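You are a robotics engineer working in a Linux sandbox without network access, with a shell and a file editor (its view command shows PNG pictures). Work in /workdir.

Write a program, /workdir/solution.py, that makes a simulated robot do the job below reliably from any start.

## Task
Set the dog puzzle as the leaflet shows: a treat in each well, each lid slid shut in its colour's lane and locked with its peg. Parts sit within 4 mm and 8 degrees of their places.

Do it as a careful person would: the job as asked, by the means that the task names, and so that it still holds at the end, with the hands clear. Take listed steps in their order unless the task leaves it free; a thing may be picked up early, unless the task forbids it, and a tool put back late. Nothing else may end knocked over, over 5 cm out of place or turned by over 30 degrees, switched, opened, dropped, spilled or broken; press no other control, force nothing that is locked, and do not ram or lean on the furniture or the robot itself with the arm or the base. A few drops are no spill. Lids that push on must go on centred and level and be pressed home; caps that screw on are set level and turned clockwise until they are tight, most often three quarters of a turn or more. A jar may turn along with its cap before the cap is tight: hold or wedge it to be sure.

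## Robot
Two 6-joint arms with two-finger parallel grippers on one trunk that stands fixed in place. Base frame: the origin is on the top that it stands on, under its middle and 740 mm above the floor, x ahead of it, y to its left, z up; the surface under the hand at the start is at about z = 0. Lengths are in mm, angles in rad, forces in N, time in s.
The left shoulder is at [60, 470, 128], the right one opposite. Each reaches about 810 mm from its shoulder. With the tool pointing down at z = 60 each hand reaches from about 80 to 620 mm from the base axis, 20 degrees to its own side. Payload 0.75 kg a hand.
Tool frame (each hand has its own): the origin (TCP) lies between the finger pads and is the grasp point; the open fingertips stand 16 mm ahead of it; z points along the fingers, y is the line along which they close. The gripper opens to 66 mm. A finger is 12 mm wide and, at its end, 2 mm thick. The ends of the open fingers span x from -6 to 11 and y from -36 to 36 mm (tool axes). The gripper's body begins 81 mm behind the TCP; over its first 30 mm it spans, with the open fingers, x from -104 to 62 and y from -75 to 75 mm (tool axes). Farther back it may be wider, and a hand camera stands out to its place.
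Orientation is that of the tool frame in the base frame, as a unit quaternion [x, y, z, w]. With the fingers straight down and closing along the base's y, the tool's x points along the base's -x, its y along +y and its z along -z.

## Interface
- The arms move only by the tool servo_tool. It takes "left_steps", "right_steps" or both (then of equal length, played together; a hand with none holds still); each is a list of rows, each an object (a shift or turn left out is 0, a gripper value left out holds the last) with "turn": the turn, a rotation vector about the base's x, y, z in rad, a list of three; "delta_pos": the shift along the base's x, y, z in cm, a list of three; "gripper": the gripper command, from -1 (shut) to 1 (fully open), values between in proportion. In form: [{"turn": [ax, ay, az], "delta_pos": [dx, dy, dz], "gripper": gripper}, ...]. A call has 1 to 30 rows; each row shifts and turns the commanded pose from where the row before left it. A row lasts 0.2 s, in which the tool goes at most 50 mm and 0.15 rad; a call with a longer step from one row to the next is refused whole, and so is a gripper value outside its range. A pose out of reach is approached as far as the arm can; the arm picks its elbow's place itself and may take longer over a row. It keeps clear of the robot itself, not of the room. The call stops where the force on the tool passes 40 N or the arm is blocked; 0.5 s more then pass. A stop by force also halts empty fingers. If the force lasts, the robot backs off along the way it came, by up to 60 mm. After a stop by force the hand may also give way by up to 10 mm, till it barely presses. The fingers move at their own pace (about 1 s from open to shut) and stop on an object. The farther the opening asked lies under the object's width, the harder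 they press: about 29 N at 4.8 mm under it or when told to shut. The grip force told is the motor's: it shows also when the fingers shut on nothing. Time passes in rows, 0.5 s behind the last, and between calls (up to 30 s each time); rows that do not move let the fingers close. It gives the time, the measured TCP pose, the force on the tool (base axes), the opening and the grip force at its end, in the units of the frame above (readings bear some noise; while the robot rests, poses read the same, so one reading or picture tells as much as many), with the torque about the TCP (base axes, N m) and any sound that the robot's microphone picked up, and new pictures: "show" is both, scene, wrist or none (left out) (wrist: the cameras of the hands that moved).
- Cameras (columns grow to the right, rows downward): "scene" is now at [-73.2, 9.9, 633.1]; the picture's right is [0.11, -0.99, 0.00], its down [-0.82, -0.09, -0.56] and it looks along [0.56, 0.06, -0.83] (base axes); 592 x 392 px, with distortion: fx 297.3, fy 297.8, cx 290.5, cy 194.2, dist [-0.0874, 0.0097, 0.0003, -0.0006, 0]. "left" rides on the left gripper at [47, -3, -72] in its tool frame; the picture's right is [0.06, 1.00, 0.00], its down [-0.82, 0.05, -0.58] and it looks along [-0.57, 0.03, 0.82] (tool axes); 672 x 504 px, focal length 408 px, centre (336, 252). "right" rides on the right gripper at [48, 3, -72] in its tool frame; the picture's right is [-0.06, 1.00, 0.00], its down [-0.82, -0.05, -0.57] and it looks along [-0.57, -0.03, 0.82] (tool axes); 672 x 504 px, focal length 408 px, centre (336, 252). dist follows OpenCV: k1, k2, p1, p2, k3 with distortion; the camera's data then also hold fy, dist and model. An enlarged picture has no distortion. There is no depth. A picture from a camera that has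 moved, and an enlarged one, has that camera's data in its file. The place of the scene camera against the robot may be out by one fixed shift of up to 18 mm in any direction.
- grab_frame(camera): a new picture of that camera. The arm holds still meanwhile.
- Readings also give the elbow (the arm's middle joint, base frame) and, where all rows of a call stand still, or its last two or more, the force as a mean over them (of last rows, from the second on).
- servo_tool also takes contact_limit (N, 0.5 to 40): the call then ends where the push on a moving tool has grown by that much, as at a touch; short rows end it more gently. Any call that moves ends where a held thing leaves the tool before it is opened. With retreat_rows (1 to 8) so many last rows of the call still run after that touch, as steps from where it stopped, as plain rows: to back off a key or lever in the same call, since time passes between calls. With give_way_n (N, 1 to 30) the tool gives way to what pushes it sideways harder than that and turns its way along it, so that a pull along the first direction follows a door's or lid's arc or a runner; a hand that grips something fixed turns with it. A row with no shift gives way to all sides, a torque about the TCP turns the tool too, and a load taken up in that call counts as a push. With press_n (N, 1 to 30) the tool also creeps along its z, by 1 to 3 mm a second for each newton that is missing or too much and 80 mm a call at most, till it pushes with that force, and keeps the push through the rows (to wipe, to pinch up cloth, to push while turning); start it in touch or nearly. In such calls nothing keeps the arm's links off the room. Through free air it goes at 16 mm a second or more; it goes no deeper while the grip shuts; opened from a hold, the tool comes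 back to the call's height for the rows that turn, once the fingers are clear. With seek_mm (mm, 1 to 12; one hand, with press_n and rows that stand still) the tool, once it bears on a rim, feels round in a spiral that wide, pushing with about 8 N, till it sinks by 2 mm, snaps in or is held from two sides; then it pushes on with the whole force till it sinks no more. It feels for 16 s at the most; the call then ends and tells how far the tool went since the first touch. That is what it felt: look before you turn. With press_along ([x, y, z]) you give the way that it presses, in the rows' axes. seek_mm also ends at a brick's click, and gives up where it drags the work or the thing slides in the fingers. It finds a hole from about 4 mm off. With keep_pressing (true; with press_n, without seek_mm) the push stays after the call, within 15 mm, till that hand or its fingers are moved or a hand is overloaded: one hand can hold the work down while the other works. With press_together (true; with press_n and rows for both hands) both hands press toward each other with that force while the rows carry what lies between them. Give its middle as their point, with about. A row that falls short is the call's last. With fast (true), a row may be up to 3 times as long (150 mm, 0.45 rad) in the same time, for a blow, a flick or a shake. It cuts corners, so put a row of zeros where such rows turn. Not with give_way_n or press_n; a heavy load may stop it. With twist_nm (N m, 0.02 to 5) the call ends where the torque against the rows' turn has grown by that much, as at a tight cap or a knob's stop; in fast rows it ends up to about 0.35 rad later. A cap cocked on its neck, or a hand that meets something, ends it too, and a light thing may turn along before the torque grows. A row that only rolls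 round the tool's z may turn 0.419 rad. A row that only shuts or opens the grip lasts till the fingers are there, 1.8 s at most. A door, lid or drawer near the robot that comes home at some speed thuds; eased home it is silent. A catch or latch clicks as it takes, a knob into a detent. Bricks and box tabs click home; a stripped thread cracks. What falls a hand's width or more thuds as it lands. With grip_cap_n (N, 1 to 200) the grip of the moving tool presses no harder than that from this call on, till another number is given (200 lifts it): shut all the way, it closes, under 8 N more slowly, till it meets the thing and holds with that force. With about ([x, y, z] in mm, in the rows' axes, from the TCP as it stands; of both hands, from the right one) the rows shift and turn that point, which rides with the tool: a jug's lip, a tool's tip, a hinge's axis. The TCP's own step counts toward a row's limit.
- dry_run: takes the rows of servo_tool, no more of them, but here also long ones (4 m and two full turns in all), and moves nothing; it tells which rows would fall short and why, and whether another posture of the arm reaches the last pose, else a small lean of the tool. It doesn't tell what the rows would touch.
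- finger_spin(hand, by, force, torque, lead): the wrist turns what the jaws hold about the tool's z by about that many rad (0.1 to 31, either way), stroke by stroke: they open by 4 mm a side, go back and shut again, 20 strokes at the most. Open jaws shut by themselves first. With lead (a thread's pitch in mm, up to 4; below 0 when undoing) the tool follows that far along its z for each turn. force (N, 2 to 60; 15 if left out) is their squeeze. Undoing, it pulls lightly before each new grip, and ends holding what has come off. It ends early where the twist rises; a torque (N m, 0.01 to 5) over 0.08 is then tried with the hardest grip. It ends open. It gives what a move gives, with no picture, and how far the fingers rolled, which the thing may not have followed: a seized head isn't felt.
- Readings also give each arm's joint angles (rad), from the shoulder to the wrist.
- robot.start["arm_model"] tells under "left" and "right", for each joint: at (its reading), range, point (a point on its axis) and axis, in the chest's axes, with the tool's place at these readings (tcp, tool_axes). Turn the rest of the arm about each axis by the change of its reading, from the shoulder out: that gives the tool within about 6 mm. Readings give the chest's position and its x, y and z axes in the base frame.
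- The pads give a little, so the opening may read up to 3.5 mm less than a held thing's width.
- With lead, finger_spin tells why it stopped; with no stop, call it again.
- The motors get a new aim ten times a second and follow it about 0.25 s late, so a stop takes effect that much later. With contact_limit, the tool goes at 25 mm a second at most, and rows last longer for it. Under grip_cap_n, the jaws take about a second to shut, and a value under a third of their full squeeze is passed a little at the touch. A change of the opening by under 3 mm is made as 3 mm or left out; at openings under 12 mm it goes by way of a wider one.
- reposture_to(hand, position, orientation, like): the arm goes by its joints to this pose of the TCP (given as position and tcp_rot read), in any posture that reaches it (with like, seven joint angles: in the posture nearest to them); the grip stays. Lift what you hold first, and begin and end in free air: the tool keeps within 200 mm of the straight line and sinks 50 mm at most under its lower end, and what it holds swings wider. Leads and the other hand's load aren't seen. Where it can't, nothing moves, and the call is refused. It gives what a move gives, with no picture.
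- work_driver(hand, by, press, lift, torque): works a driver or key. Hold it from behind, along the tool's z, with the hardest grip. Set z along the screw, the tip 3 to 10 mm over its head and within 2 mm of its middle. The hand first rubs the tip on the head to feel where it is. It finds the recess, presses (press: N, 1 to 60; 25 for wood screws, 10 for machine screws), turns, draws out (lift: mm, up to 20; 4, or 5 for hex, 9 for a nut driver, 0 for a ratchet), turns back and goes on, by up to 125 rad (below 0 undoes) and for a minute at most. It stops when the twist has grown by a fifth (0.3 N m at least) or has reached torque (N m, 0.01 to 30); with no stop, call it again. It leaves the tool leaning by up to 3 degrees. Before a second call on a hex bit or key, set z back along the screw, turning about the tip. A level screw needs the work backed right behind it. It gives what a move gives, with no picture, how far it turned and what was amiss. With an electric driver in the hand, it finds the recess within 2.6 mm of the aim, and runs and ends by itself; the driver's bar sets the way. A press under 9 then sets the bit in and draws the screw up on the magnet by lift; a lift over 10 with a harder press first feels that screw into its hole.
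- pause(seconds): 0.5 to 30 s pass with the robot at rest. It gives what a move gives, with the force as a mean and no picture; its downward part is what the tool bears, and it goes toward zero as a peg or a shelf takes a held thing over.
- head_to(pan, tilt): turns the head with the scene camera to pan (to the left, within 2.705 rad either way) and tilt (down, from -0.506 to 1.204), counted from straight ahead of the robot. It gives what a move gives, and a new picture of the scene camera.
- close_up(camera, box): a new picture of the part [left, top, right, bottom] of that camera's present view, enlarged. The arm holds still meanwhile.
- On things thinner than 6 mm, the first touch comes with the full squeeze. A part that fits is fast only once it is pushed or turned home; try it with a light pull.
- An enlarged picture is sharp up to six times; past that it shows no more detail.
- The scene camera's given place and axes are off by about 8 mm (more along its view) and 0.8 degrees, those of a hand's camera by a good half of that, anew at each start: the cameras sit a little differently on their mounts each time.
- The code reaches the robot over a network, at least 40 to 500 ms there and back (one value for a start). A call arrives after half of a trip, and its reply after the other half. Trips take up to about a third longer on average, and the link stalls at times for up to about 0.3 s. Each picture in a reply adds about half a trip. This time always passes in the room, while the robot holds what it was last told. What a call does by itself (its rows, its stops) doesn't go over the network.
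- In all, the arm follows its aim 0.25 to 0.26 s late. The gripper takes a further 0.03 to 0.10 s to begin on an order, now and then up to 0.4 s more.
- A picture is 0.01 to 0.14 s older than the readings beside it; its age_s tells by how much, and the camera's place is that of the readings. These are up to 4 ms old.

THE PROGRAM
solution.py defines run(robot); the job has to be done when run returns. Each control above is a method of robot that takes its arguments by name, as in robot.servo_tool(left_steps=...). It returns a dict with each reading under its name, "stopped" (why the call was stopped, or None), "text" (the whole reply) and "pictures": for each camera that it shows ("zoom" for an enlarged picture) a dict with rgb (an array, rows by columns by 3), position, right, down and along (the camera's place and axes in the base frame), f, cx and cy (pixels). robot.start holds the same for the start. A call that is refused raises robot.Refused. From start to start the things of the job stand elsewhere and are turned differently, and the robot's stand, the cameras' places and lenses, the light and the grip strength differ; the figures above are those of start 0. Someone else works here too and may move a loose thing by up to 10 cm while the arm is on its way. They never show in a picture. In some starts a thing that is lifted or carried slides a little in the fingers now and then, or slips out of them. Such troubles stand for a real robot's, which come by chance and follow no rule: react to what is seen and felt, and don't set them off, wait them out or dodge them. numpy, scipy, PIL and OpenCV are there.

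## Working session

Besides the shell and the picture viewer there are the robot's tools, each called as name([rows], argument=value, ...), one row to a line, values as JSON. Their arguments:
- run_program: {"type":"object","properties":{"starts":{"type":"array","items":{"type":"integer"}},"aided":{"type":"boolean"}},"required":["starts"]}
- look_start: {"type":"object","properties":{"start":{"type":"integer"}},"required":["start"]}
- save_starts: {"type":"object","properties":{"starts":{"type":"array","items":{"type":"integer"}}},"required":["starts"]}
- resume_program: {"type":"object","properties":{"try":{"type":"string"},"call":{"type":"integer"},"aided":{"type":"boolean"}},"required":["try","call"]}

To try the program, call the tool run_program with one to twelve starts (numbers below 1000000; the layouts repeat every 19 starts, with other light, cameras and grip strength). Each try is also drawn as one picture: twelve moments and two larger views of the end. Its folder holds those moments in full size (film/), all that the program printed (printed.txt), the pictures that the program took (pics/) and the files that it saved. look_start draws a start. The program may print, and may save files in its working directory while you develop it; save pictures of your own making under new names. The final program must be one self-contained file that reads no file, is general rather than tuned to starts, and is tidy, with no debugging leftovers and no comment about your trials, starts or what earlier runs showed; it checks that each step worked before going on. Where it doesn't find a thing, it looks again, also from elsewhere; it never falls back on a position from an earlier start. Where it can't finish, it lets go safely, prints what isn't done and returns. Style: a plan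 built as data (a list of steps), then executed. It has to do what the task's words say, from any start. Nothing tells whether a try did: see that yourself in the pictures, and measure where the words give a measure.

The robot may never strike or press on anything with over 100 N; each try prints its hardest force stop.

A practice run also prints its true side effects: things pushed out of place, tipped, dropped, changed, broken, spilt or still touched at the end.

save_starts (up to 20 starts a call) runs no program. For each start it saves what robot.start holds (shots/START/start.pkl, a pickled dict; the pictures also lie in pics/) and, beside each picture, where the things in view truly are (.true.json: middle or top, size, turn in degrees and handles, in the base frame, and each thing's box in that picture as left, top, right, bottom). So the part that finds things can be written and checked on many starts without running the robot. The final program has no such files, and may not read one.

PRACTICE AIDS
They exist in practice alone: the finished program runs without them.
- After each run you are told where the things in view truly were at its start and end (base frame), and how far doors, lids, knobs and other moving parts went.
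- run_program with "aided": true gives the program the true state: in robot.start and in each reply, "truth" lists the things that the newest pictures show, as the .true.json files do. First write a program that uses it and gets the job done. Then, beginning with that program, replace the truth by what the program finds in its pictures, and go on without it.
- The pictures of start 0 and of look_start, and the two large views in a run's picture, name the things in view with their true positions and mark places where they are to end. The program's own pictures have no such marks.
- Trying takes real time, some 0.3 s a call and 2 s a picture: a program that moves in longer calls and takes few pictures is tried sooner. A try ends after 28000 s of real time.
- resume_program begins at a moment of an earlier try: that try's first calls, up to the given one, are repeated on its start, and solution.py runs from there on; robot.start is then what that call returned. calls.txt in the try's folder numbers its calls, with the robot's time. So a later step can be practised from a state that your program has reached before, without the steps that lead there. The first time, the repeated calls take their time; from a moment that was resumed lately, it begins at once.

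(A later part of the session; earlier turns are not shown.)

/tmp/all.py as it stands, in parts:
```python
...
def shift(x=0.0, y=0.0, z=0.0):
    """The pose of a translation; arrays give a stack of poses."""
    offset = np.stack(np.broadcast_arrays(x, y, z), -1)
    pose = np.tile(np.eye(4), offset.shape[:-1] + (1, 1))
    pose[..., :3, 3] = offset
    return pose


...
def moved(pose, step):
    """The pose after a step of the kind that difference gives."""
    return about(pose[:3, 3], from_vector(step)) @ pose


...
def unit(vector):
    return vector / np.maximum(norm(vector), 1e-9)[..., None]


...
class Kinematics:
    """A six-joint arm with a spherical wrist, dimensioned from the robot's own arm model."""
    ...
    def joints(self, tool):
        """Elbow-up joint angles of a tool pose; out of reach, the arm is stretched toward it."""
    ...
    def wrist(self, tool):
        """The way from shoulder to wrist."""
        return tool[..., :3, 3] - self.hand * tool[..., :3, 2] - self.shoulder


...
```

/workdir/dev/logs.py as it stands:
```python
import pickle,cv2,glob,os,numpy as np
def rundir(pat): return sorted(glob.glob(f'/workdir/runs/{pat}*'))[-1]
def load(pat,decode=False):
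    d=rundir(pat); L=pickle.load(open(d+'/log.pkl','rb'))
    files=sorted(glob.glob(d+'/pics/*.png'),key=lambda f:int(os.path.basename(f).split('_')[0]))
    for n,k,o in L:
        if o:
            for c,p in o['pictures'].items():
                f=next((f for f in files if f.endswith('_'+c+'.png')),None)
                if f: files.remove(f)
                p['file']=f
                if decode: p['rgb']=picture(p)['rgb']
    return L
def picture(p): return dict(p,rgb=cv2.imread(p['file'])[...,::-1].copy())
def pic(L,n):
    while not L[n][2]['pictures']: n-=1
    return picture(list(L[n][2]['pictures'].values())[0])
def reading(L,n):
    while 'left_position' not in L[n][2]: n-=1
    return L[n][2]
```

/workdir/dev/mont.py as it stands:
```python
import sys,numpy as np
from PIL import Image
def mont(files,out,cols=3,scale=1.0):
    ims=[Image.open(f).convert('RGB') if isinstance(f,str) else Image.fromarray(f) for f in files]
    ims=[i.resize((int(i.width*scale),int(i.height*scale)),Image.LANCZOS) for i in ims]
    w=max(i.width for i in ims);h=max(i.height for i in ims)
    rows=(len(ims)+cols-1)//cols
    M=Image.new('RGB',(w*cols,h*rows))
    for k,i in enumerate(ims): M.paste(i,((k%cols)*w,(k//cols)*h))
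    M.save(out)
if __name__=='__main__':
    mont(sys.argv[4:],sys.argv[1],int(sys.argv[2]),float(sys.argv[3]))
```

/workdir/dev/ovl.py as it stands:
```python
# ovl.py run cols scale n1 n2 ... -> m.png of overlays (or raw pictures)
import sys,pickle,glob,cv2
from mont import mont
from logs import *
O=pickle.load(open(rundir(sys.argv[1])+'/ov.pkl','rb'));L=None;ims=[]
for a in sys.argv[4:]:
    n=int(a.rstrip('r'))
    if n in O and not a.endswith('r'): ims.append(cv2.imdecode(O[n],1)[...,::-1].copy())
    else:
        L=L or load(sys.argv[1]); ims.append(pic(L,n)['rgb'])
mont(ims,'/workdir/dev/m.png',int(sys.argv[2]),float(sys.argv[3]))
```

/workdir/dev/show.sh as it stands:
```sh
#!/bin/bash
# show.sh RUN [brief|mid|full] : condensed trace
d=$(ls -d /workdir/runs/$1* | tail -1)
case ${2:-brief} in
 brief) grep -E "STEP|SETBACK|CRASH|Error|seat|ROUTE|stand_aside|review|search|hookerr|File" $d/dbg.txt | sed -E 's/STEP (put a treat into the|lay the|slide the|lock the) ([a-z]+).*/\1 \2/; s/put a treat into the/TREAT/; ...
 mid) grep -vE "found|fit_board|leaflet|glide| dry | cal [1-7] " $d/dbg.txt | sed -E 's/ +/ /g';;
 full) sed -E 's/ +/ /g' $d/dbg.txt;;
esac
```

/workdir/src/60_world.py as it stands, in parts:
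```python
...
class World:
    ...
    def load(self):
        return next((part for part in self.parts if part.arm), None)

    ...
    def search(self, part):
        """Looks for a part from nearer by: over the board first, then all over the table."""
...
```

```bash
cd /workdir/dev; python ovl.py 017_start38 2 1.0 80 80r 119 119r; python - <<'EOF'
import pickle
L=pickle.load(open('/workdir/runs/017_start38/log.pkl','rb'))
for n in (104,107,108,109,110,111): print(n,L[n][0],str(L[n][1])[:200],'\n   ',L[n][2]['text'][:330].replace('\n',' '), L[n][2].get('right_joint angles'))
for n in (74,80,119,125,140,143):
    if 'truth' in L[n][2]: print(n,[t for t in L[n][2]['truth'] if 'dog treat' in t['name']])
EOF
```

```text
104 servo_tool {'right_steps': [{'turn': [-0.04463928162511764, 0.01960029590805549, -0.009940587213262724], 'delta_pos': [-0.039290958288847835, 0.05763242150361236, -0.013912063161654942]}, {'turn': [-0.0446392816 
    t: 236.9 left_position: [323.3, 451.1, 274.7] left_tcp_rot: [0.052, 0.998, 0.025, -0.039] left_contact_force: [-0.6, -0.6, 0.3] left_moment: [-0.03, 0.02, -0.02] left_gripper_width: 65.9 left_gripper_force: 0.0 left_joint angles: [0.106, -0.253, 0.0, 1.689, -0.047, 1.785, -0.007] left_elbow: [43.0, 472.0, 433.1] right_position:  [0.911, 0.899, 0.0, 0.901, -0.232, 2.197, 2.464]
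107 servo_tool {'right_steps': [{'turn': [-0.038766450036868634, 0.019758495109282643, -0.009374643933530418], 'delta_pos': [0.056761560720855184, 0.25601196554081296, 0.07776355473382779]}, {'turn': [-0.03876645003 
    t: 241.8 left_position: [323.3, 451.1, 274.7] left_tcp_rot: [0.052, 0.998, 0.025, -0.038] left_contact_force: [0.5, -0.8, 0.4] left_moment: [0.01, 0.0, -0.03] left_gripper_width: 65.9 left_gripper_force: 0.1 left_joint angles: [0.106, -0.253, 0.0, 1.689, -0.047, 1.785, -0.007] left_elbow: [43.0, 472.0, 433.1] right_position: [33 [0.911, 0.897, 0.0, 0.963, -0.243, 2.189, 2.485]
108 servo_tool {'right_steps': [{'turn': [0.002999079081090681, -0.0028613819885454066, -0.0018941476877249847], 'delta_pos': [0.002876637139962668, 0.04821710269588948, 0.8082841148237705]}, {'turn': [0.00299907908 
    t: 242.8 left_position: [323.3, 451.1, 274.7] left_tcp_rot: [0.052, 0.998, 0.025, -0.038] left_contact_force: [-0.4, -0.4, -0.3] left_moment: [0.04, -0.05, -0.01] left_gripper_width: 65.9 left_gripper_force: 0.0 left_joint angles: [0.106, -0.253, 0.0, 1.689, -0.047, 1.785, -0.007] left_elbow: [43.0, 472.0, 433.1] right_position: [0.913, 0.897, 0.0, 0.972, -0.241, 2.192, 2.485]
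109 servo_tool {'right_steps': [{'turn': [0.0029900254968688194, -0.0028741409601783174, -0.0018990264901335002], 'delta_pos': [0.0028156685146484505, 0.04862086735753905, 0.8166818700805905]}, {'turn': [0.002990025 
    t: 243.8 left_position: [323.3, 451.1, 274.7] left_tcp_rot: [0.052, 0.998, 0.025, -0.038] left_contact_force: [-0.2, -0.7, 0.1] left_moment: [-0.01, -0.04, -0.01] left_gripper_width: 65.9 left_gripper_force: 0.0 left_joint angles: [0.106, -0.253, 0.0, 1.689, -0.047, 1.785, -0.007] left_elbow: [43.0, 472.0, 433.1] right_position: [0.915, 0.883, 0.0, 0.991, -0.237, 2.189, 2.487]
110 servo_tool {'right_steps': [{'turn': [0.0037518998583455994, -0.0035603673227348476, -0.0022145215078953036], 'delta_pos': [0.00568910534015572, 0.05970781833080139, 0.9623892914548051]}, {'turn': [0.00375189985 
    t: 244.5 left_position: [323.3, 451.1, 274.7] left_tcp_rot: [0.052, 0.998, 0.025, -0.038] left_contact_force: [-0.3, -0.4, 0.9] left_moment: [-0.05, 0.0, -0.01] left_gripper_width: 65.9 left_gripper_force: 0.1 left_joint angles: [0.106, -0.253, 0.0, 1.689, -0.047, 1.785, -0.007] left_elbow: [43.0, 472.0, 433.1] right_position: [ [0.916, 0.873, 0.0, 0.995, -0.236, 2.19, 2.487]
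111 servo_tool {'right_steps': [{'turn': [0.03684290960350054, 0.014675767732004602, 0.010645909483753052], 'delta_pos': [0.08942653861569169, -0.036425224288578306, 0.15643613729045], 'gripper': 1.0}, {'turn': [0.0 
    t: 248.1 left_position: [323.3, 451.1, 274.7] left_tcp_rot: [0.052, 0.998, 0.025, -0.038] left_contact_force: [-0.5, 0.3, 0.2] left_moment: [0.01, -0.02, 0.02] left_gripper_width: 65.9 left_gripper_force: 0.1 left_joint angles: [0.106, -0.253, 0.0, 1.689, -0.047, 1.785, -0.007] left_elbow: [43.0, 472.0, 433.1] right_position: [3 [0.698, 0.257, 0.0, 1.585, 0.264, 1.311, 1.581]
74 [{'name': 'dog treat', 'centre': [345.0, -163.0, 37.0], 'size': [26.0, 26.0, 16.0], 'yaw': -125.0, 'tilt': 51, 'foot_top_z': [19.0, 56.0]}, {'name': 'dog treat', 'centre': [343.0, -358.0, 12.0], 'size': [26.0, 26.0, 16.0], 'yaw': -124.0, 'tilt': 0, 'foot_top_z': [4.0, 20.0]}, {'name': 'dog treat', 'centre': [426.0, -341.0, 12.0], 'size': [26.0, 26.0, 16.0], 'yaw': -124.0, 'tilt': 0, 'foot_top_z': [4.0, 20.0]}, {'name': 'dog treat', 'centre': [392.0, -391.0, 12.0], 'size': [26.0, 26.0, 16.0], 'yaw': -124.0, 'tilt': 0, 'foot_top_z': [4.0, 20.0]}]
80 [{'name': 'dog treat', 'centre': [345.0, -163.0, 37.0], 'size': [26.0, 26.0, 16.0], 'yaw': -125.0, 'tilt': 51, 'foot_top_z': [19.0, 56.0]}, {'name': 'dog treat', 'centre': [343.0, -358.0, 12.0], 'size': [26.0, 26.0, 16.0], 'yaw': -124.0, 'tilt': 0, 'foot_top_z': [4.0, 20.0]}, {'name': 'dog treat', 'centre': [426.0, -341.0, 12.0], 'size': [26.0, 26.0, 16.0], 'yaw': -124.0, 'tilt': 0, 'foot_top_z': [4.0, 20.0]}, {'name': 'dog treat', 'centre': [392.0, -391.0, 12.0], 'size': [26.0, 26.0, 16.0], 'yaw': -124.0, 'tilt': 0, 'foot_top_z': [4.0, 20.0]}]
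119 [{'name': 'dog treat', 'centre': [349.0, -164.0, 39.0], 'size': [26.0, 26.0, 16.0], 'yaw': -132.0, 'tilt': 48, 'foot_top_z': [21.0, 58.0]}, {'name': 'dog treat', 'centre': [343.0, -358.0, 12.0], 'size': [26.0, 26.0, 16.0], 'yaw': -124.0, 'tilt': 0, 'foot_top_z': [4.0, 20.0]}, {'name': 'dog treat', 'centre': [426.0, -341.0, 12.0], 'size': [26.0, 26.0, 16.0], 'yaw': -124.0, 'tilt': 0, 'foot_top_z': [4.0, 20.0]}, {'name': 'dog treat', 'centre': [392.0, -391.0, 12.0], 'size': [26.0, 26.0, 16.0], 'yaw': -124.0, 'tilt': 0, 'foot_top_z': [4.0, 20.0]}]
125 [{'name': 'dog treat', 'centre': [351.0, -162.0, 90.0], 'size': [26.0, 26.0, 16.0], 'yaw': -131.0, 'tilt': 48, 'foot_top_z': [72.0, 109.0]}, {'name': 'dog treat', 'centre': [343.0, -358.0, 12.0], 'size': [26.0, 26.0, 16.0], 'yaw': -124.0, 'tilt': 0, 'foot_top_z': [4.0, 20.0]}, {'name': 'dog treat', 'centre': [426.0, -341.0, 12.0], 'size': [26.0, 26.0, 16.0], 'yaw': -124.0, 'tilt': 0, 'foot_top_z': [4.0, 20.0]}, {'name': 'dog treat', 'centre': [392.0, -391.0, 12.0], 'size': [26.0, 26.0, 16.0], 'yaw': -124.0, 'tilt': 0, 'foot_top_z': [4.0, 20.0]}]
140 [{'name': 'dog treat', 'centre': [177.0, 31.0, 8.0], 'size': [26.0, 26.0, 16.0], 'yaw': -114.0, 'tilt': 0, 'foot_top_z': [0.0, 16.0]}, {'name': 'dog treat', 'centre': [343.0, -358.0, 12.0], 'size': [26.0, 26.0, 16.0], 'yaw': -124.0, 'tilt': 0, 'foot_top_z': [4.0, 20.0]}, {'name': 'dog treat', 'centre': [426.0, -341.0, 12.0], 'size': [26.0, 26.0, 16.0], 'yaw': -124.0, 'tilt': 0, 'foot_top_z': [4.0, 20.0]}, {'name': 'dog treat', 'centre': [392.0, -391.0, 12.0], 'size': [26.0, 26.0, 16.0], 'yaw': -124.0, 'tilt': 0, 'foot_top_z': [4.0, 20.0]}]
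143 [{'name': 'dog treat', 'centre': [177.0, 31.0, 8.0], 'size': [26.0, 26.0, 16.0], 'yaw': -114.0, 'tilt': 0, 'foot_top_z': [0.0, 16.0]}, {'name': 'dog treat', 'centre': [343.0, -358.0, 12.0], 'size': [26.0, 26.0, 16.0], 'yaw': -124.0, 'tilt': 0, 'foot_top_z': [4.0, 20.0]}, {'name': 'dog treat', 'centre': [426.0, -341.0, 12.0], 'size': [26.0, 26.0, 16.0], 'yaw': -124.0, 'tilt': 0, 'foot_top_z': [4.0, 20.0]}, {'name': 'dog treat', 'centre': [392.0, -391.0, 12.0], 'size': [26.0, 26.0, 16.0], 'yaw': -124.0, 'tilt': 0, 'foot_top_z': [4.0, 20.0]}]
```

View /workdir/dev/m.png

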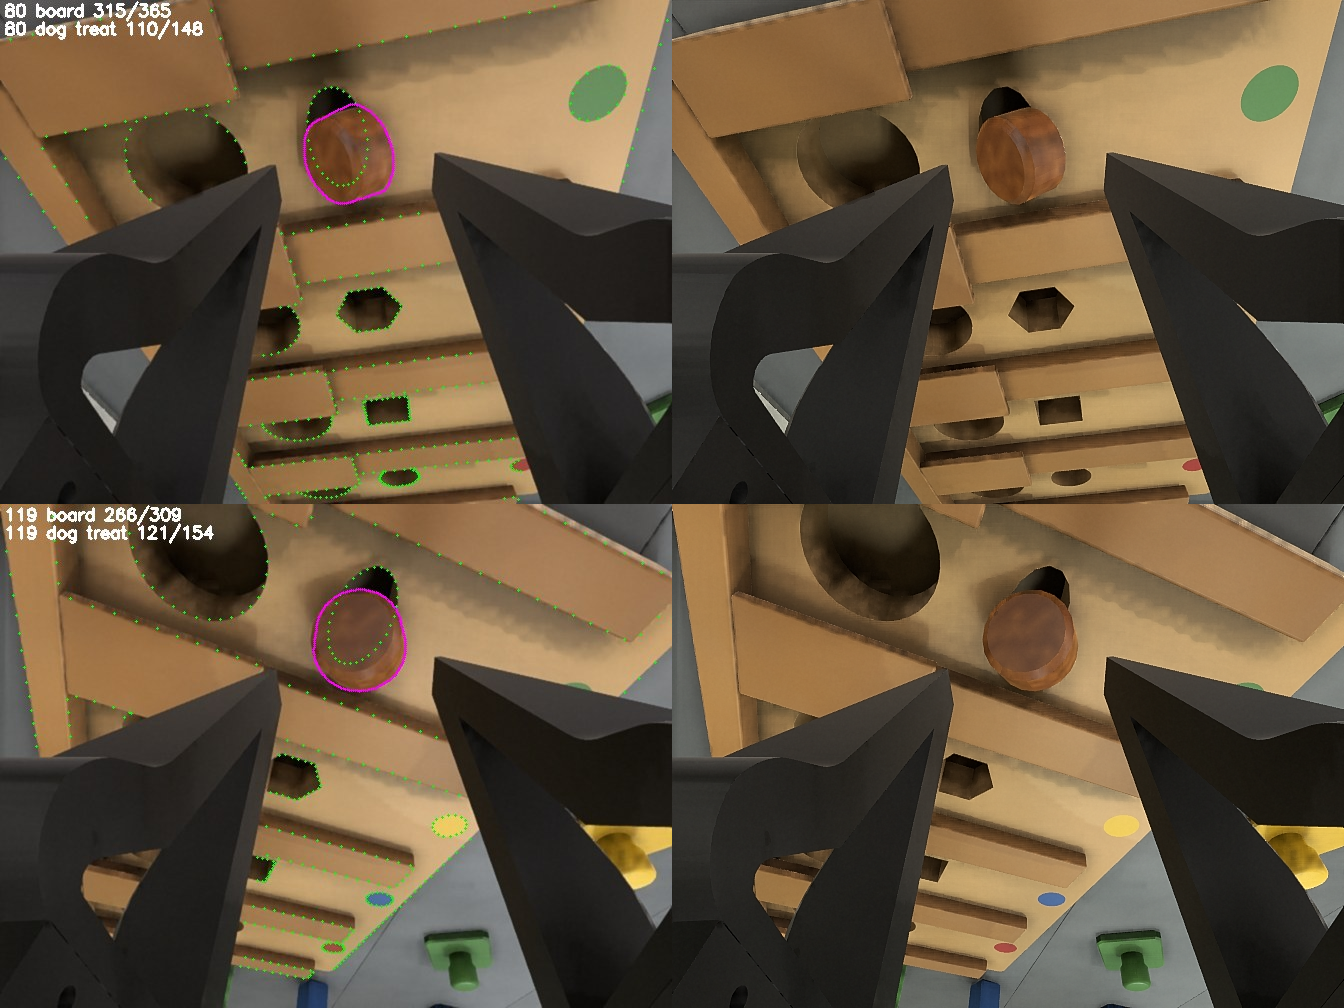

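```bash
cd /workdir/dev; ./show.sh 017_start39 mid | awk '/STEP lay the blue/,/STEP lay the yellow/' | cut -c1-170 | head -40; echo ...;  ./show.sh 017_start39 full | awk '/STEP lock the red/,0' | grep -E "STEP|SETBACK|found.*peg|plan|dry|stand|search|part.*err|review" | cut -c1-150 | head -90
```

```text
 316 544 STEP lay the blue lid into its lane
 316 544 plan left lean -0 span 363
 318 550 part 132/141 132/141 (391.6 374.7 -1.8) h55.4 t0.0 err(7.6 -1.3 -1.8)-0.6
 318 550 plan left lean -0 span 361
 323 556 part 132/139 132/139 (392.0 374.3 -0.8) h55.4 t0.1 err(8.0 -1.7 -0.8)-0.6
 327 562 grip 0.0 -> 20.5 26.6
 329 565 load 110/113 110/113 pad (0.2 -0.0 20.7) lean -0.1 side -0.7 (393.4 373.2 79.4) h53.3 t0.2 err(6.4 -2.8 0.4)0.3
 329 565 insert
 331 570 SETBACK FAULT drop blue lid (314 169 118)
 331 570 SETBACK insert practice drop
 331 570 recover
 332 571 grip 0.0 -> 0.0 20.7
 335 576 scene board (330.9 125.1 0.0) h-88.7 t0.0 err(6.9 -2.9 0.0)0.3
 336 578 STEP lay the blue lid into its lane
 338 587 board 283/300 204/354 167/232 (331.1 125.5 -0.2) h-88.7 t0.1 err(7.1 -2.5 -0.2)0.3
 338 587 part 71/160 154/160 seat (-52.9 -9.0 36.3) h178.6 t15.5 true(-49.2 -9.1 30.0)
 338 587 plan left lean -10 span 429
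 340 592 board 334/359 157/232 238/394 (331.1 124.7 -0.3) h-88.5 t0.1 err(7.1 -3.3 -0.3)0.5
 340 592 part 64/117 145/153 seat (-53.2 -9.0 36.2) h178.4 t13.5 true(-49.2 -9.1 30.0)
 340 592 plan left lean -10 span 423
 344 596 board 266/285 115/175 184/304 (331.2 124.8 0.1) h-88.7 t0.1 err(7.2 -3.2 0.1)0.3
 344 596 part 53/91 53/91 seat (-38.8 -9.5 30.1) h-0.2 t0.1 true(-49.2 -9.1 30.0)
 344 596 SETBACK set_part the blue lid is in the board already
 344 596 recover
 347 602 scene board (330.9 125.1 0.0) h-88.7 t0.0 err(6.9 -2.9 0.0)0.3
 348 604 STEP slide the blue lid shut
 350 612 board 342/367 150/232 224/478 (330.8 124.8 -0.1) h-88.7 t0.1 err(6.8 -3.2 -0.1)0.3
 350 612 part 60/115 153/160 seat (-53.3 -8.8 36.6) h178.3 t13.9 true(-49.2 -9.1 30.0)
 350 612 SETBACK slide_lid it does not lie in its lane
 350 612 recover
 353 620 scene board (330.9 125.1 0.0) h-88.7 t0.0 err(6.9 -2.9 0.0)0.3
 354 622 STEP lay the blue lid into its lane
 356 629 board 277/294 202/345 165/231 (330.8 125.1 -0.4) h-88.7 t0.0 err(6.8 -2.9 -0.4)0.3
 356 629 part 70/160 157/160 seat (-53.0 -8.9 36.1) h178.6 t15.1 true(-49.2 -9.1 30.0)
 356 629 plan left lean -10 span 453
 358 636 board 225/241 125/194 131/241 (331.3 124.6 -0.0) h-88.5 t0.1 err(7.3 -3.4 -0.0)0.5
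 358 636 part 65/160 141/143 seat (-53.3 -8.7 36.3) h178.4 t13.7 true(-49.2 -9.1 30.0)
 358 636 plan left lean -10 span 450
 361 640 board 159/177 104/155 95/147 (331.0 124.6 -0.2) h-88.6 t0.0 err(7.0 -3.4 -0.2)0.4
 361 640 part 44/109 130/131 seat (-53.3 -8.8 36.2) h178.4 t13.5 true(-49.2 -9.1 30.0)
...
 562 927 STEP lock the red lid with its peg
 562 927 plan right lean -0 span 299
 565 939 part 117/117 117/117 (152.4 -214.8 -0.5) h3.2 t0.1 err(4.4 -1.8 -0.5)-6.8
 565 939 plan right lean -0 span 300
 570 946 part 159/160 159/160 (152.2 -214.7 -0.2) h0.9 t0.1 err(4.2 -1.7 -0.2)5.9
 577 955 stand_aside
 588 975 STEP lock the red lid with its peg
 590 981 dry every row is in reach
 590 981 plan left lean -0 span 495
 592 988 part 128/128 128/128 (160.9 -0.9 -0.4) h61.6 t0.1 err(5.9 -1.9 -0.4)-7.4
 593 988 dry every row is in reach
 593 988 plan left lean -0 span 496
 598 994 part 159/160 159/160 (161.1 -1.1 -0.4) h60.8 t0.1 err(6.1 -2.1 -0.4)6.8
 613 1014 SETBACK FAULT drop red peg (330 239 90)
 613 1014 SETBACK nudge practice drop
 621 1026 found red peg (318.0 228.3 34.2) h0.0 t0.0 err(-2.0 -11.7 24.2)6.0
 621 1026 found blue peg (318.3 397.8 0.0) h60.0 t0.0 err(7.3 -1.2 0.0)-18.0
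 621 1026 found yellow peg (441.2 -290.5 0.0) h0.0 t0.0 err(5.2 -2.5 0.0)18.0
 621 1026 found green peg (225.3 526.2 0.0) h90.0 t0.0
 621 1026 STEP lock the red lid with its peg
 624 1035 STEP lock the blue lid with its peg
 624 1035 plan left lean -0 span 295
 626 1038 part 133/134 133/134 (318.2 396.6 0.4) h77.6 t0.1 err(7.2 -2.4 0.4)-0.4
 626 1038 plan left lean -0 span 296
 631 1044 part 160/160 160/160 (318.5 396.9 0.5) h77.8 t0.2 err(7.5 -2.1 0.5)-0.2
 639 1057 SETBACK FAULT drop blue peg (348 237 140)
 639 1057 SETBACK insert practice drop
 644 1065 found blue peg (336.9 307.2 11.0) h105.0 t90.0 err(14.9 -27.8 11.0)-6.0
 644 1065 found yellow peg (442.0 -291.9 0.0) h0.0 t0.0 err(6.0 -3.9 0.0)18.0
 644 1065 found green peg (224.3 524.4 0.0) h90.0 t0.0 err(7.3 -3.6 0.0)-17.0
 644 1065 STEP lock the blue lid with its peg
 644 1065 plan left lean -50 span 235
 646 1071 part 152/160 151/160 (338.3 308.2 11.7) h111.1 t90.0 err(16.3 -26.8 11.7)0.1
 646 1071 plan left lean -60 span 236
 650 1077 part 157/160 157/160 (338.6 308.1 11.6) h111.2 t90.0 err(16.6 -26.9 11.6)0.2
 656 1085 stand_aside
 670 1111 STEP lock the blue lid with its peg
 670 1111 plan left lean -0 span 337
 672 1115 part 130/131 130/131 (369.0 419.2 0.5) h-119.3 t0.1 err(7.0 -2.8 0.5)-0.3
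 672 1115 plan left lean -0 span 336
 677 1120 part 160/160 160/160 (369.8 419.5 0.5) h-119.1 t0.1 err(7.8 -2.5 0.5)-0.1
 700 1149 STEP lock the yellow lid with its peg
 700 1149 plan right lean -30 span 498
 704 1160 part 108/119 109/119 (439.0 -292.0 -0.4) h41.7 t0.1 err(3.0 -4.0 -0.4)-0.3
 704 1160 plan right lean -30 span 505
 709 1172 part 155/155 155/155 (438.5 -292.7 0.2) h42.1 t0.0 err(2.5 -4.7 0.2)0.1
 718 1185 SETBACK FAULT drop yellow peg (437 -149 138)
 718 1185 SETBACK insert practice drop
 723 1194 found yellow peg (433.3 -162.7 11.5) h105.0 t90.0 err(15.3 -28.7 13.5)27.0
 723 1194 found green peg (224.3 524.4 0.0) h90.0 t0.0 err(7.3 -3.6 0.0)-17.0
 723 1194 STEP lock the yellow lid with its peg
 723 1194 plan right lean -50 span 448
 725 1199 part 61/160 156/160 (430.4 -162.6 15.2) h107.6 t90.0 err(12.4 -28.6 17.2)29.6
 725 1199 plan right lean 40 span 448
 727 1203 part 158/160 158/160 (414.6 -112.7 16.9) h-72.3 t90.0 err(-3.4 21.3 18.9)29.7
 727 1203 plan right lean 40 span 448
 732 1216 part 132/160 (414.4 -112.2 15.7) h-72.3 t90.0 err(-3.6 21.8 17.7)29.7
 739 1224 stand_aside
 755 1251 STEP lock the yellow lid with its peg
 758 1262 dry every row is in reach
 758 1262 plan left lean -0 span 496
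 760 1268 part 130/131 129/130 (162.2 1.5 -0.3) h22.2 t0.1 err(5.2 -1.5 -0.3)0.2
 761 1268 dry every row is in reach
 761 1268 plan left lean -0 span 494
 763 1271 part 129/129 129/129 (162.7 1.5 -0.3) h22.4 t0.2 err(5.7 -1.5 -0.3)0.4
 764 1271 dry every row is in reach
 764 1271 plan left lean -0 span 493
 769 1277 part 160/160 160/160 (162.6 1.1 -0.6) h22.3 t0.1 err(5.6 -1.9 -0.6)0.3
 794 1307 STEP lock the green lid with its peg
 795 1307 dry left hand would fall short: row 11 (row 11: the arm would meet the robot's body; short by 14.0 mm and 0.0 rad; no clear posture reaches 
 796 1307 dry left hand would fall short: row 11 (row 11: the arm would meet the robot's body; short by 17.0 mm and 0.0 rad; no clear posture reaches 
 797 1307 dry left hand would fall short: row 11 (row 11: the arm would meet the robot's body; short by 15.0 mm and 0.0 rad; no clear posture reaches 
 798 1307 dry left hand would fall short: row 10 (row 10: the arm would meet the robot's body; short by 15.0 mm and 0.0 rad; no clear posture reaches 
 799 1307 dry left hand would fall short: row 10 (row 10: the arm would meet the robot's body; short by 11.0 mm and 0.0 rad; no clear posture reaches 
 800 1307 dry left hand would fall short: row 9 (row 9: the arm would meet the robot's body; short by 13.0 mm and 0.0 rad; no clear posture reaches th
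 801 1307 dry left hand would fall short: row 11 (row 11: the arm would meet the robot's body; short by 18.0 mm and 0.0 rad; no clear posture reaches 
 802 1307 dry left hand would fall short: row 9 (row 9: the arm would meet the robot's body; short by 10.0 mm and 0.0 rad; no clear posture reaches th
 803 1307 dry left hand would fall short: row 11 (row 11: the arm would meet the robot's body; short by 20.0 mm and 0.0 rad; no clear posture reaches 
 804 1307 dry left hand would fall short: row 9 (row 9: the arm would meet the robot's body; short by 14.0 mm and 0.0 rad; no clear posture reaches th
 805 1307 dry left hand would fall short: row 11 (row 11: the arm would meet the robot's body; short by 16.0 mm and 0.0 rad; no clear posture reaches 
 806 1307 dry left hand would fall short: row 9 (row 9: the arm would meet the robot's body; short by 11.0 mm and 0.0 rad; no clear posture reaches th
 806 1307 SETBACK plan_pick no hand can take the green peg where it lies
 810 1317 found green peg (224.3 524.4 0.0) h90.0 t0.0 err(7.3 -3.6 0.0)-17.0
 810 1317 STEP lock the green lid with its peg
 811 1317 dry left hand would fall short: row 8 (row 8: the arm would meet the robot's body; short by 25.0 mm and 0.0 rad; no clear posture reaches th
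 812 1317 dry left hand would fall short: row 6 (row 6: the arm would meet the robot's body; short by 25.0 mm and 0.0 rad; no clear posture reaches th
 813 1317 dry left hand would fall short: row 8 (row 8: the arm would meet the robot's body; short by 25.0 mm and 0.0 rad; no clear posture reaches th
 814 1317 dry left hand would fall short: row 6 (row 6: the arm would meet the robot's body; short by 24.0 mm and 0.0 rad; no clear posture reaches th
 815 1317 dry left hand would fall short: row 7 (row 7: the arm would meet the robot's body; short by 20.0 mm and 0.0 rad; no clear posture reaches th
 816 1317 dry left hand would fall short: row 6 (row 6: the arm would meet the robot's body; short by 22.0 mm and 0.0 rad; no clear posture reaches th
```

```bash
cd /workdir/dev; ./show.sh 017_start39 full | awk '/STEP lock the green/,0' | grep -vE "would fall short|fit_board|scene board|leaflet|recover" | cut -c1-230 | head -50; python - <<'EOF'
import pickle
L=pickle.load(open('/workdir/runs/017_start39/log.pkl','rb'))
for n in (795,811): print(n,L[n][2]['text'])
EOF
./show.sh 013_start1 full | awk '/STEP lock the green/,0' | grep -E "plan|dry|SETB" | cut -c1-200 | head; cat ov.txt | head -3 | cut -c1-600
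```

```text
 794 1307 STEP lock the green lid with its peg
 806 1307 SETBACK plan_pick no hand can take the green peg where it lies
 810 1317 found green peg (224.3 524.4 0.0) h90.0 t0.0 err(7.3 -3.6 0.0)-17.0
 810 1317 STEP lock the green lid with its peg
 822 1317 SETBACK plan_pick no hand can take the green peg where it lies
 825 1322 found green peg (224.3 524.4 0.0) h90.0 t0.0 err(7.3 -3.6 0.0)-17.0
 825 1322 STEP lock the green lid with its peg
 837 1322 SETBACK plan_pick no hand can take the green peg where it lies
 840 1326 found green peg (224.3 524.4 0.0) h90.0 t0.0 err(7.3 -3.6 0.0)-17.0
 840 1326 STEP lock the green lid with its peg
 852 1326 SETBACK plan_pick no hand can take the green peg where it lies
 855 1331 found green peg (224.3 524.4 0.0) h90.0 t0.0 err(7.3 -3.6 0.0)-17.0
 855 1331 STEP lock the green lid with its peg
 867 1331 SETBACK plan_pick no hand can take the green peg where it lies
 870 1336 found green peg (224.3 524.4 0.0) h90.0 t0.0 err(7.3 -3.6 0.0)-17.0
 870 1336 review
 872 1340 board 105/107 77/196 38/75 (331.0 125.4 -0.1) h-88.7 t0.0 err(7.0 -2.6 -0.1)0.3
 872 1340 part 59/67 seat (-112.2 49.9 30.1) h-0.1 t0.1 true(-112.1 50.0 30.0)
 874 1342 board 89/91 79/93 67/83 (330.9 125.5 -0.2) h-88.8 t0.0 err(6.9 -2.5 -0.2)0.2
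 874 1342 part 33/40 seat (-37.5 50.4 30.2) h-0.1 t0.0 true(-38.1 49.7 30.0)
 876 1344 board 116/116 60/71 86/115 (330.8 125.5 -0.1) h-88.7 t0.0 err(6.8 -2.5 -0.1)0.3
 876 1344 part 36/40 seat (37.5 50.6 30.2) h0.3 t0.0 true(36.9 50.4 30.0)
 878 1346 board 114/114 22/38 62/175 (330.7 125.4 0.2) h-88.6 t0.0 err(6.7 -2.6 0.2)0.4
 878 1346 part 51/52 seat (113.5 50.1 30.3) h0.2 t0.1 true(112.9 51.0 30.0)
 880 1353 board 156/170 107/234 53/102 (331.0 124.8 -0.0) h-88.8 t0.0 err(7.0 -3.2 -0.0)0.2
 880 1353 part 82/87 seat (-112.7 -1.6 9.5) h0.6 t0.2 true(-112.1 -2.0 10.0)
 882 1356 board 195/210 116/210 94/169 (330.4 125.6 0.3) h-88.8 t0.2 err(6.4 -2.4 0.3)0.2
 882 1356 part 104/108 seat (-38.0 -1.1 9.7) h0.4 t0.3 true(-38.0 -0.3 10.0)
 884 1358 board 175/197 85/133 122/215 (331.1 125.4 0.2) h-89.0 t0.0 err(7.1 -2.6 0.2)0.0
 884 1358 part 79/85 seat (37.2 -1.3 9.9) h-0.1 t0.2 true(37.0 -0.6 10.0)
 884 1358 STEP lock the green lid with its peg
 891 1358 dry every row is in reach
 891 1358 plan left lean 20 span 236
 894 1370 part 92/93 92/93 (224.5 526.2 -0.9) h107.1 t0.0 err(7.5 -1.8 -0.9)0.1
 900 1370 dry every row is in reach
 900 1370 plan left lean 10 span 213
 903 1379 part 104/107 104/107 (224.3 525.7 -0.6) h107.6 t0.1 err(7.3 -2.3 -0.6)0.6
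 905 1379 dry every row is in reach
 905 1379 plan left lean -10 span 213
 908 1388 part 119/124 (223.6 526.1 -0.8) h107.2 t0.1 err(6.6 -1.9 -0.8)0.2
 910 1388 dry every row is in reach
 910 1388 plan left lean -10 span 212
 914 1394 glide (0.2 0.3 -54.9) (0.8 0.5 -27.9 2.8) (0.3 0.2 -9.9 3.8) (-0.4 -0.1 -1.5 3.8) z65 F(1 2 4)
 915 1394 part 155/160 (224.6 526.0 -0.0) h107.5 t0.1 err(7.6 -2.0 -0.0)0.5
 915 1394 glide (0.6 -0.1 -4.7) z62 F(1 2 4)
 918 1399 glide (0.6 -0.1 -26.7) (-0.1 0.0 -16.6 2.9) (-0.2 0.3 -6.5 2.9) (-0.7 0.4 -0.3 4.0) z40 F(1 -1 4)
 919 1400 grip 0.0 -> 15.8 27.3
 921 1402 load 107/109 106/108 pad (0.5 -0.0 39.9) lean -10.2 side -0.2 (228.8 526.2 82.4) h107.8 t0.9 err(6.8 -1.8 0.4)-0.2
 921 1402 insert
 924 1412 load 105/109 106/109 pad (0.6 -0.0 39.9) lean -10.3 side -0.2 (331.5 20.4 77.0) h-88.3 t2.4 err(5.5 -1.6 -0.0)-0.3
795 left hand would fall short: row 11 (row 11: the arm would meet the robot's body; short by 14.0 mm and 0.0 rad; no clear posture reaches the last pose from here; it does with the tool turned by [0.035, 0.262, -0.052] rad about the base axes)
811 left hand would fall short: row 8 (row 8: the arm would meet the robot's body; short by 25.0 mm and 0.0 rad; no clear posture reaches the last pose from here; it does with the tool turned by [0.052, 0.506, -0.087] rad about the base axes)
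 564 928 dry left hand would fall short: row 8 (row 8: the arm would meet the robot's body; short by 4.0 mm and 0.0 rad; no clear posture reaches the last pose from here; it does with the tool turned 
 565 928 dry every row is in reach
 565 928 plan left lean 10 span 225
 568 932 dry left hand would fall short: row 9 (row 9: the arm would meet the robot's body; short by 7.0 mm and 0.0 rad; no clear posture reaches the last pose from here; it does with the tool turned 
 569 932 dry every row is in reach
 569 932 plan left lean -10 span 212
 572 936 dry left hand would fall short: row 11 (row 11: the arm would meet the robot's body; short by 10.0 mm and 0.0 rad; no clear posture reaches the last pose from here; it does with the tool turn
 573 936 dry every row is in reach
 573 936 plan left lean -10 span 211
== 0 [0.2, -0.1, 128.0] [0.113, 0.974] [-73.2   9.9 633.1] 297.3 (392, 592, 3) 407.5 [325.9, 137.4, 246.7] [331.0, -121.4, 220.9]
    blue sliding lid [135.0, 270.0, 16.0] [50.0, 60.0, 31.0] -102.0 0 [0.0, 31.0]
    dog puzzle board [366.0, -55.0, 21.0] [312.0, 184.0, 42.0] -100.0 0 [0.0, 42.0]
```

```bash
cd /workdir/dev; cat > t16.py <<'EOF'
import pickle,re
from lib import *
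L=pickle.load(open('/workdir/runs/017_start39/log.pkl','rb'))
K=Kinematics(L[0][2]['arm_model']['left'],L[0][2]['chest position'])
for n in list(range(795,823))+list(range(885,911)):
    name,k,o=L[n]
    if name!='dry_run': continue
    r=reading(L,n); p=shift(*r['left_position']); p[:3,:3]=Rotation.from_quat(r['left_tcp_rot']).as_matrix()
    for row in k['left_steps']: p=moved(p,np.r_[row['turn'],np.array(row['delta_pos'])*10])
    w=K.wrist(p); rad=unit(w*[1,1,0]); M=np.array([rad,np.cross(Z,rad),Z])
    m=re.search(r'row (\d+) .*short by (\S+)',o['text'])
    print(n,len(k['left_steps']),m.groups() if m else 'OK','tcp',M@(p[:3,3]-K.shoulder*[1,1,0]),'z',M@p[:3,2],'x',M@p[:3,0],'q',K.joints(p))
EOF
python t16.py; python - <<'EOF'
import pickle
L=pickle.load(open('/workdir/runs/017_start39/log.pkl','rb')); print(L[0][2]['arm_model']['left']['range'])
EOF
```

```text
795 11 ('11', '14.0') tcp [154.69 -21.44  37.14] z [-0.12 -0.11 -0.99] x [ 0.54  0.82 -0.16] q [ 0.48 -0.35  2.64 -0.13  0.99  2.24]
796 11 ('11', '17.0') tcp [156.63 -20.6   36.35] z [-0.13 -0.1  -0.99] x [-0.56 -0.81  0.16] q [ 0.5  -0.34  2.63 -0.12  0.98 -0.89]
797 11 ('11', '15.0') tcp [148.27 -45.39  37.28] z [-0.25 -0.23 -0.94] x [ 0.64  0.69 -0.34] q [ 0.64 -0.25  2.59 -0.26  1.08  2.47]
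798 10 ('10', '15.0') tcp [159.72  10.03  37.57] z [-0.04  0.05 -1.  ] x [-0.4  -0.91 -0.03] q [ 0.31 -0.41  2.67  0.06  0.92 -1.19]
799 10 ('10', '11.0') tcp [158.     9.65  37.52] z [-0.03  0.05 -1.  ] x [0.38 0.92 0.03] q [ 0.28 -0.42  2.67  0.06  0.92  1.92]
800 9 ('9', '13.0') tcp [156.72  45.07  39.48] z [-0.01  0.23 -0.97] x [-0.19 -0.96 -0.22] q [ 0.09 -0.43  2.7   0.29  0.91 -1.56]
801 11 ('11', '18.0') tcp [150.51 -44.19  35.65] z [-0.26 -0.22 -0.94] x [-0.65 -0.69  0.34] q [ 0.65 -0.23  2.58 -0.25  1.07 -0.66]
802 9 ('9', '10.0') tcp [155.07  44.95  38.58] z [-0.01  0.23 -0.97] x [0.17 0.96 0.22] q [ 0.06 -0.43  2.7   0.29  0.91  1.55]
803 11 ('11', '20.0') tcp [141.49 -62.51  37.61] z [-0.4  -0.31 -0.86] x [ 0.66  0.56 -0.5 ] q [ 0.76 -0.13  2.54 -0.35  1.18  2.64]
804 9 ('9', '14.0') tcp [146.73  78.68  41.71] z [-0.06  0.39 -0.92] x [ 0.02 -0.92 -0.4 ] q [-0.14 -0.4   2.71  0.5   0.96 -1.92]
805 11 ('11', '16.0') tcp [143.94 -61.16  35.18] z [-0.4  -0.31 -0.86] x [-0.66 -0.56  0.5 ] q [ 0.77 -0.11  2.53 -0.34  1.18 -0.49]
806 9 ('9', '11.0') tcp [145.22  78.38  39.96] z [-0.07  0.39 -0.92] x [-0.04  0.92  0.4 ] q [-0.16 -0.39  2.72  0.5   0.96  1.19]
811 8 ('8', '25.0') tcp [157.51 -21.06  44.36] z [-0.12 -0.11 -0.99] x [ 0.54  0.83 -0.15] q [ 0.48 -0.37  2.62 -0.12  1.02  2.23]
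812 6 ('6', '25.0') tcp [159.43 -20.43  43.57] z [-0.13 -0.1  -0.99] x [-0.56 -0.81  0.16] q [ 0.5  -0.35  2.61 -0.12  1.02 -0.89]
813 8 ('8', '25.0') tcp [151.17 -45.22  44.44] z [-0.25 -0.23 -0.94] x [ 0.63  0.7  -0.33] q [ 0.63 -0.27  2.57 -0.26  1.11  2.46]
814 6 ('6', '24.0') tcp [162.46  10.07  44.85] z [-0.04  0.05 -1.  ] x [-0.41 -0.91 -0.03] q [ 0.31 -0.42  2.64  0.06  0.96 -1.19]
815 7 ('7', '20.0') tcp [160.7   10.14  44.79] z [-0.03  0.05 -1.  ] x [0.38 0.92 0.03] q [ 0.28 -0.43  2.65  0.06  0.95  1.92]
816 6 ('6', '22.0') tcp [159.52  44.93  46.78] z [-0.01  0.22 -0.97] x [-0.2  -0.96 -0.22] q [ 0.1  -0.44  2.67  0.28  0.95 -1.54]
817 7 ('7', '22.0') tcp [153.39 -44.04  42.82] z [-0.26 -0.22 -0.94] x [-0.64 -0.69  0.34] q [ 0.65 -0.25  2.56 -0.25  1.11 -0.67]
818 7 ('7', '18.0') tcp [157.68  45.45  45.88] z [-0.01  0.23 -0.97] x [0.17 0.96 0.22] q [ 0.06 -0.45  2.68  0.29  0.94  1.57]
819 8 ('8', '27.0') tcp [144.41 -62.58  44.72] z [-0.39 -0.31 -0.87] x [ 0.65  0.57 -0.5 ] q [ 0.75 -0.15  2.52 -0.34  1.21  2.63]
820 7 ('7', '16.0') tcp [149.71  78.52  49.03] z [-0.06  0.39 -0.92] x [ 0.01 -0.92 -0.39] q [-0.12 -0.41  2.69  0.49  0.99 -1.89]
821 7 ('7', '19.0') tcp [146.89 -61.14  42.3 ] z [-0.4  -0.31 -0.86] x [-0.66 -0.56  0.5 ] q [ 0.76 -0.12  2.51 -0.33  1.21 -0.51]
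822 6 ('6', '20.0') tcp [147.79  78.96  47.28] z [-0.07  0.4  -0.92] x [-0.04  0.92  0.4 ] q [-0.16 -0.41  2.7   0.49  0.99  1.22]
885 9 ('9', '6.0') tcp [160.95 -21.02  51.99] z [-0.12 -0.11 -0.99] x [ 0.54  0.83 -0.15] q [ 0.47 -0.38  2.59 -0.12  1.05  2.22]
886 10 ('10', '4.0') tcp [162.87 -20.18  51.2 ] z [-0.13 -0.1  -0.99] x [-0.55 -0.82  0.15] q [ 0.49 -0.36  2.58 -0.12  1.05 -0.91]
887 10 ('10', '5.0') tcp [154.68 -45.29  52.01] z [-0.25 -0.23 -0.94] x [ 0.63  0.7  -0.33] q [ 0.63 -0.28  2.55 -0.25  1.14  2.44]
888 10 ('10', '4.0') tcp [165.8   10.49  52.53] z [-0.04  0.05 -1.  ] x [-0.4  -0.92 -0.03] q [ 0.31 -0.43  2.62  0.06  0.99 -1.19]
889 8 ('8', '10.0') tcp [164.08  10.12  52.47] z [-0.03  0.05 -1.  ] x [0.38 0.93 0.03] q [ 0.28 -0.44  2.63  0.06  0.99  1.92]
890 11 ('11', '4.0') tcp [162.8   45.4   54.48] z [-0.01  0.23 -0.97] x [-0.2  -0.95 -0.22] q [ 0.1  -0.46  2.65  0.28  0.98 -1.53]
891 10 OK tcp [156.89 -44.08  50.39] z [-0.25 -0.22 -0.94] x [-0.64 -0.69  0.34] q [ 0.64 -0.26  2.54 -0.25  1.14 -0.69]
895 9 ('9', '15.0') tcp [161.08 -24.63  50.63] z [-0.08 -0.12 -0.99] x [ 0.3   0.94 -0.14] q [ 0.5  -0.41  2.62 -0.15  1.01  1.96]
896 6 ('6', '9.0') tcp [163.49  45.13  53.91] z [-0.06  0.23 -0.97] x [ 0.08 -0.97 -0.23] q [ 0.11 -0.41  2.62  0.27  1.01 -1.81]
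897 4 ('4', '22.0') tcp [161.51 -24.1   49.84] z [-0.08 -0.12 -0.99] x [-0.32 -0.94  0.14] q [ 0.52 -0.4   2.61 -0.14  1.01 -1.16]
898 8 ('8', '9.0') tcp [165.52  10.15  51.58] z [-0.03  0.05 -1.  ] x [0.1  0.99 0.05] q [ 0.29 -0.43  2.62  0.06  0.98  1.63]
899 5 ('5', '17.0') tcp [165.79  10.32  51.63] z [-0.04  0.05 -1.  ] x [-0.13 -0.99 -0.05] q [ 0.32 -0.43  2.62  0.06  0.99 -1.48]
900 8 OK tcp [163.32  44.94  53.01] z [-0.06  0.23 -0.97] x [-0.11  0.97  0.23] q [ 0.08 -0.41  2.62  0.27  1.01  1.3 ]
904 5 ('5', '18.0') tcp [160.66 -24.63  50.93] z [-0.07 -0.12 -0.99] x [ 0.29  0.95 -0.14] q [ 0.5  -0.41  2.62 -0.15  1.01  1.95]
905 10 OK tcp [163.04  45.25  54.25] z [-0.06  0.23 -0.97] x [ 0.09 -0.97 -0.23] q [ 0.1  -0.41  2.62  0.27  1.01 -1.82]
909 11 ('11', '7.0') tcp [160.09 -24.64  50.67] z [-0.08 -0.12 -0.99] x [ 0.3   0.94 -0.14] q [ 0.5  -0.41  2.62 -0.15  1.01  1.96]
910 4 OK tcp [162.48  45.23  53.96] z [-0.06  0.23 -0.97] x [ 0.08 -0.97 -0.23] q [ 0.11 -0.41  2.62  0.27  1.01 -1.81]
[[-3.05433, 3.05433], [-1.81514, 1.22173], [0.0, 0.0], [0.03491, 3.10669], [-3.05433, 3.05433], [-1.8326, 2.19911], [-3.05433, 3.05433]]
```

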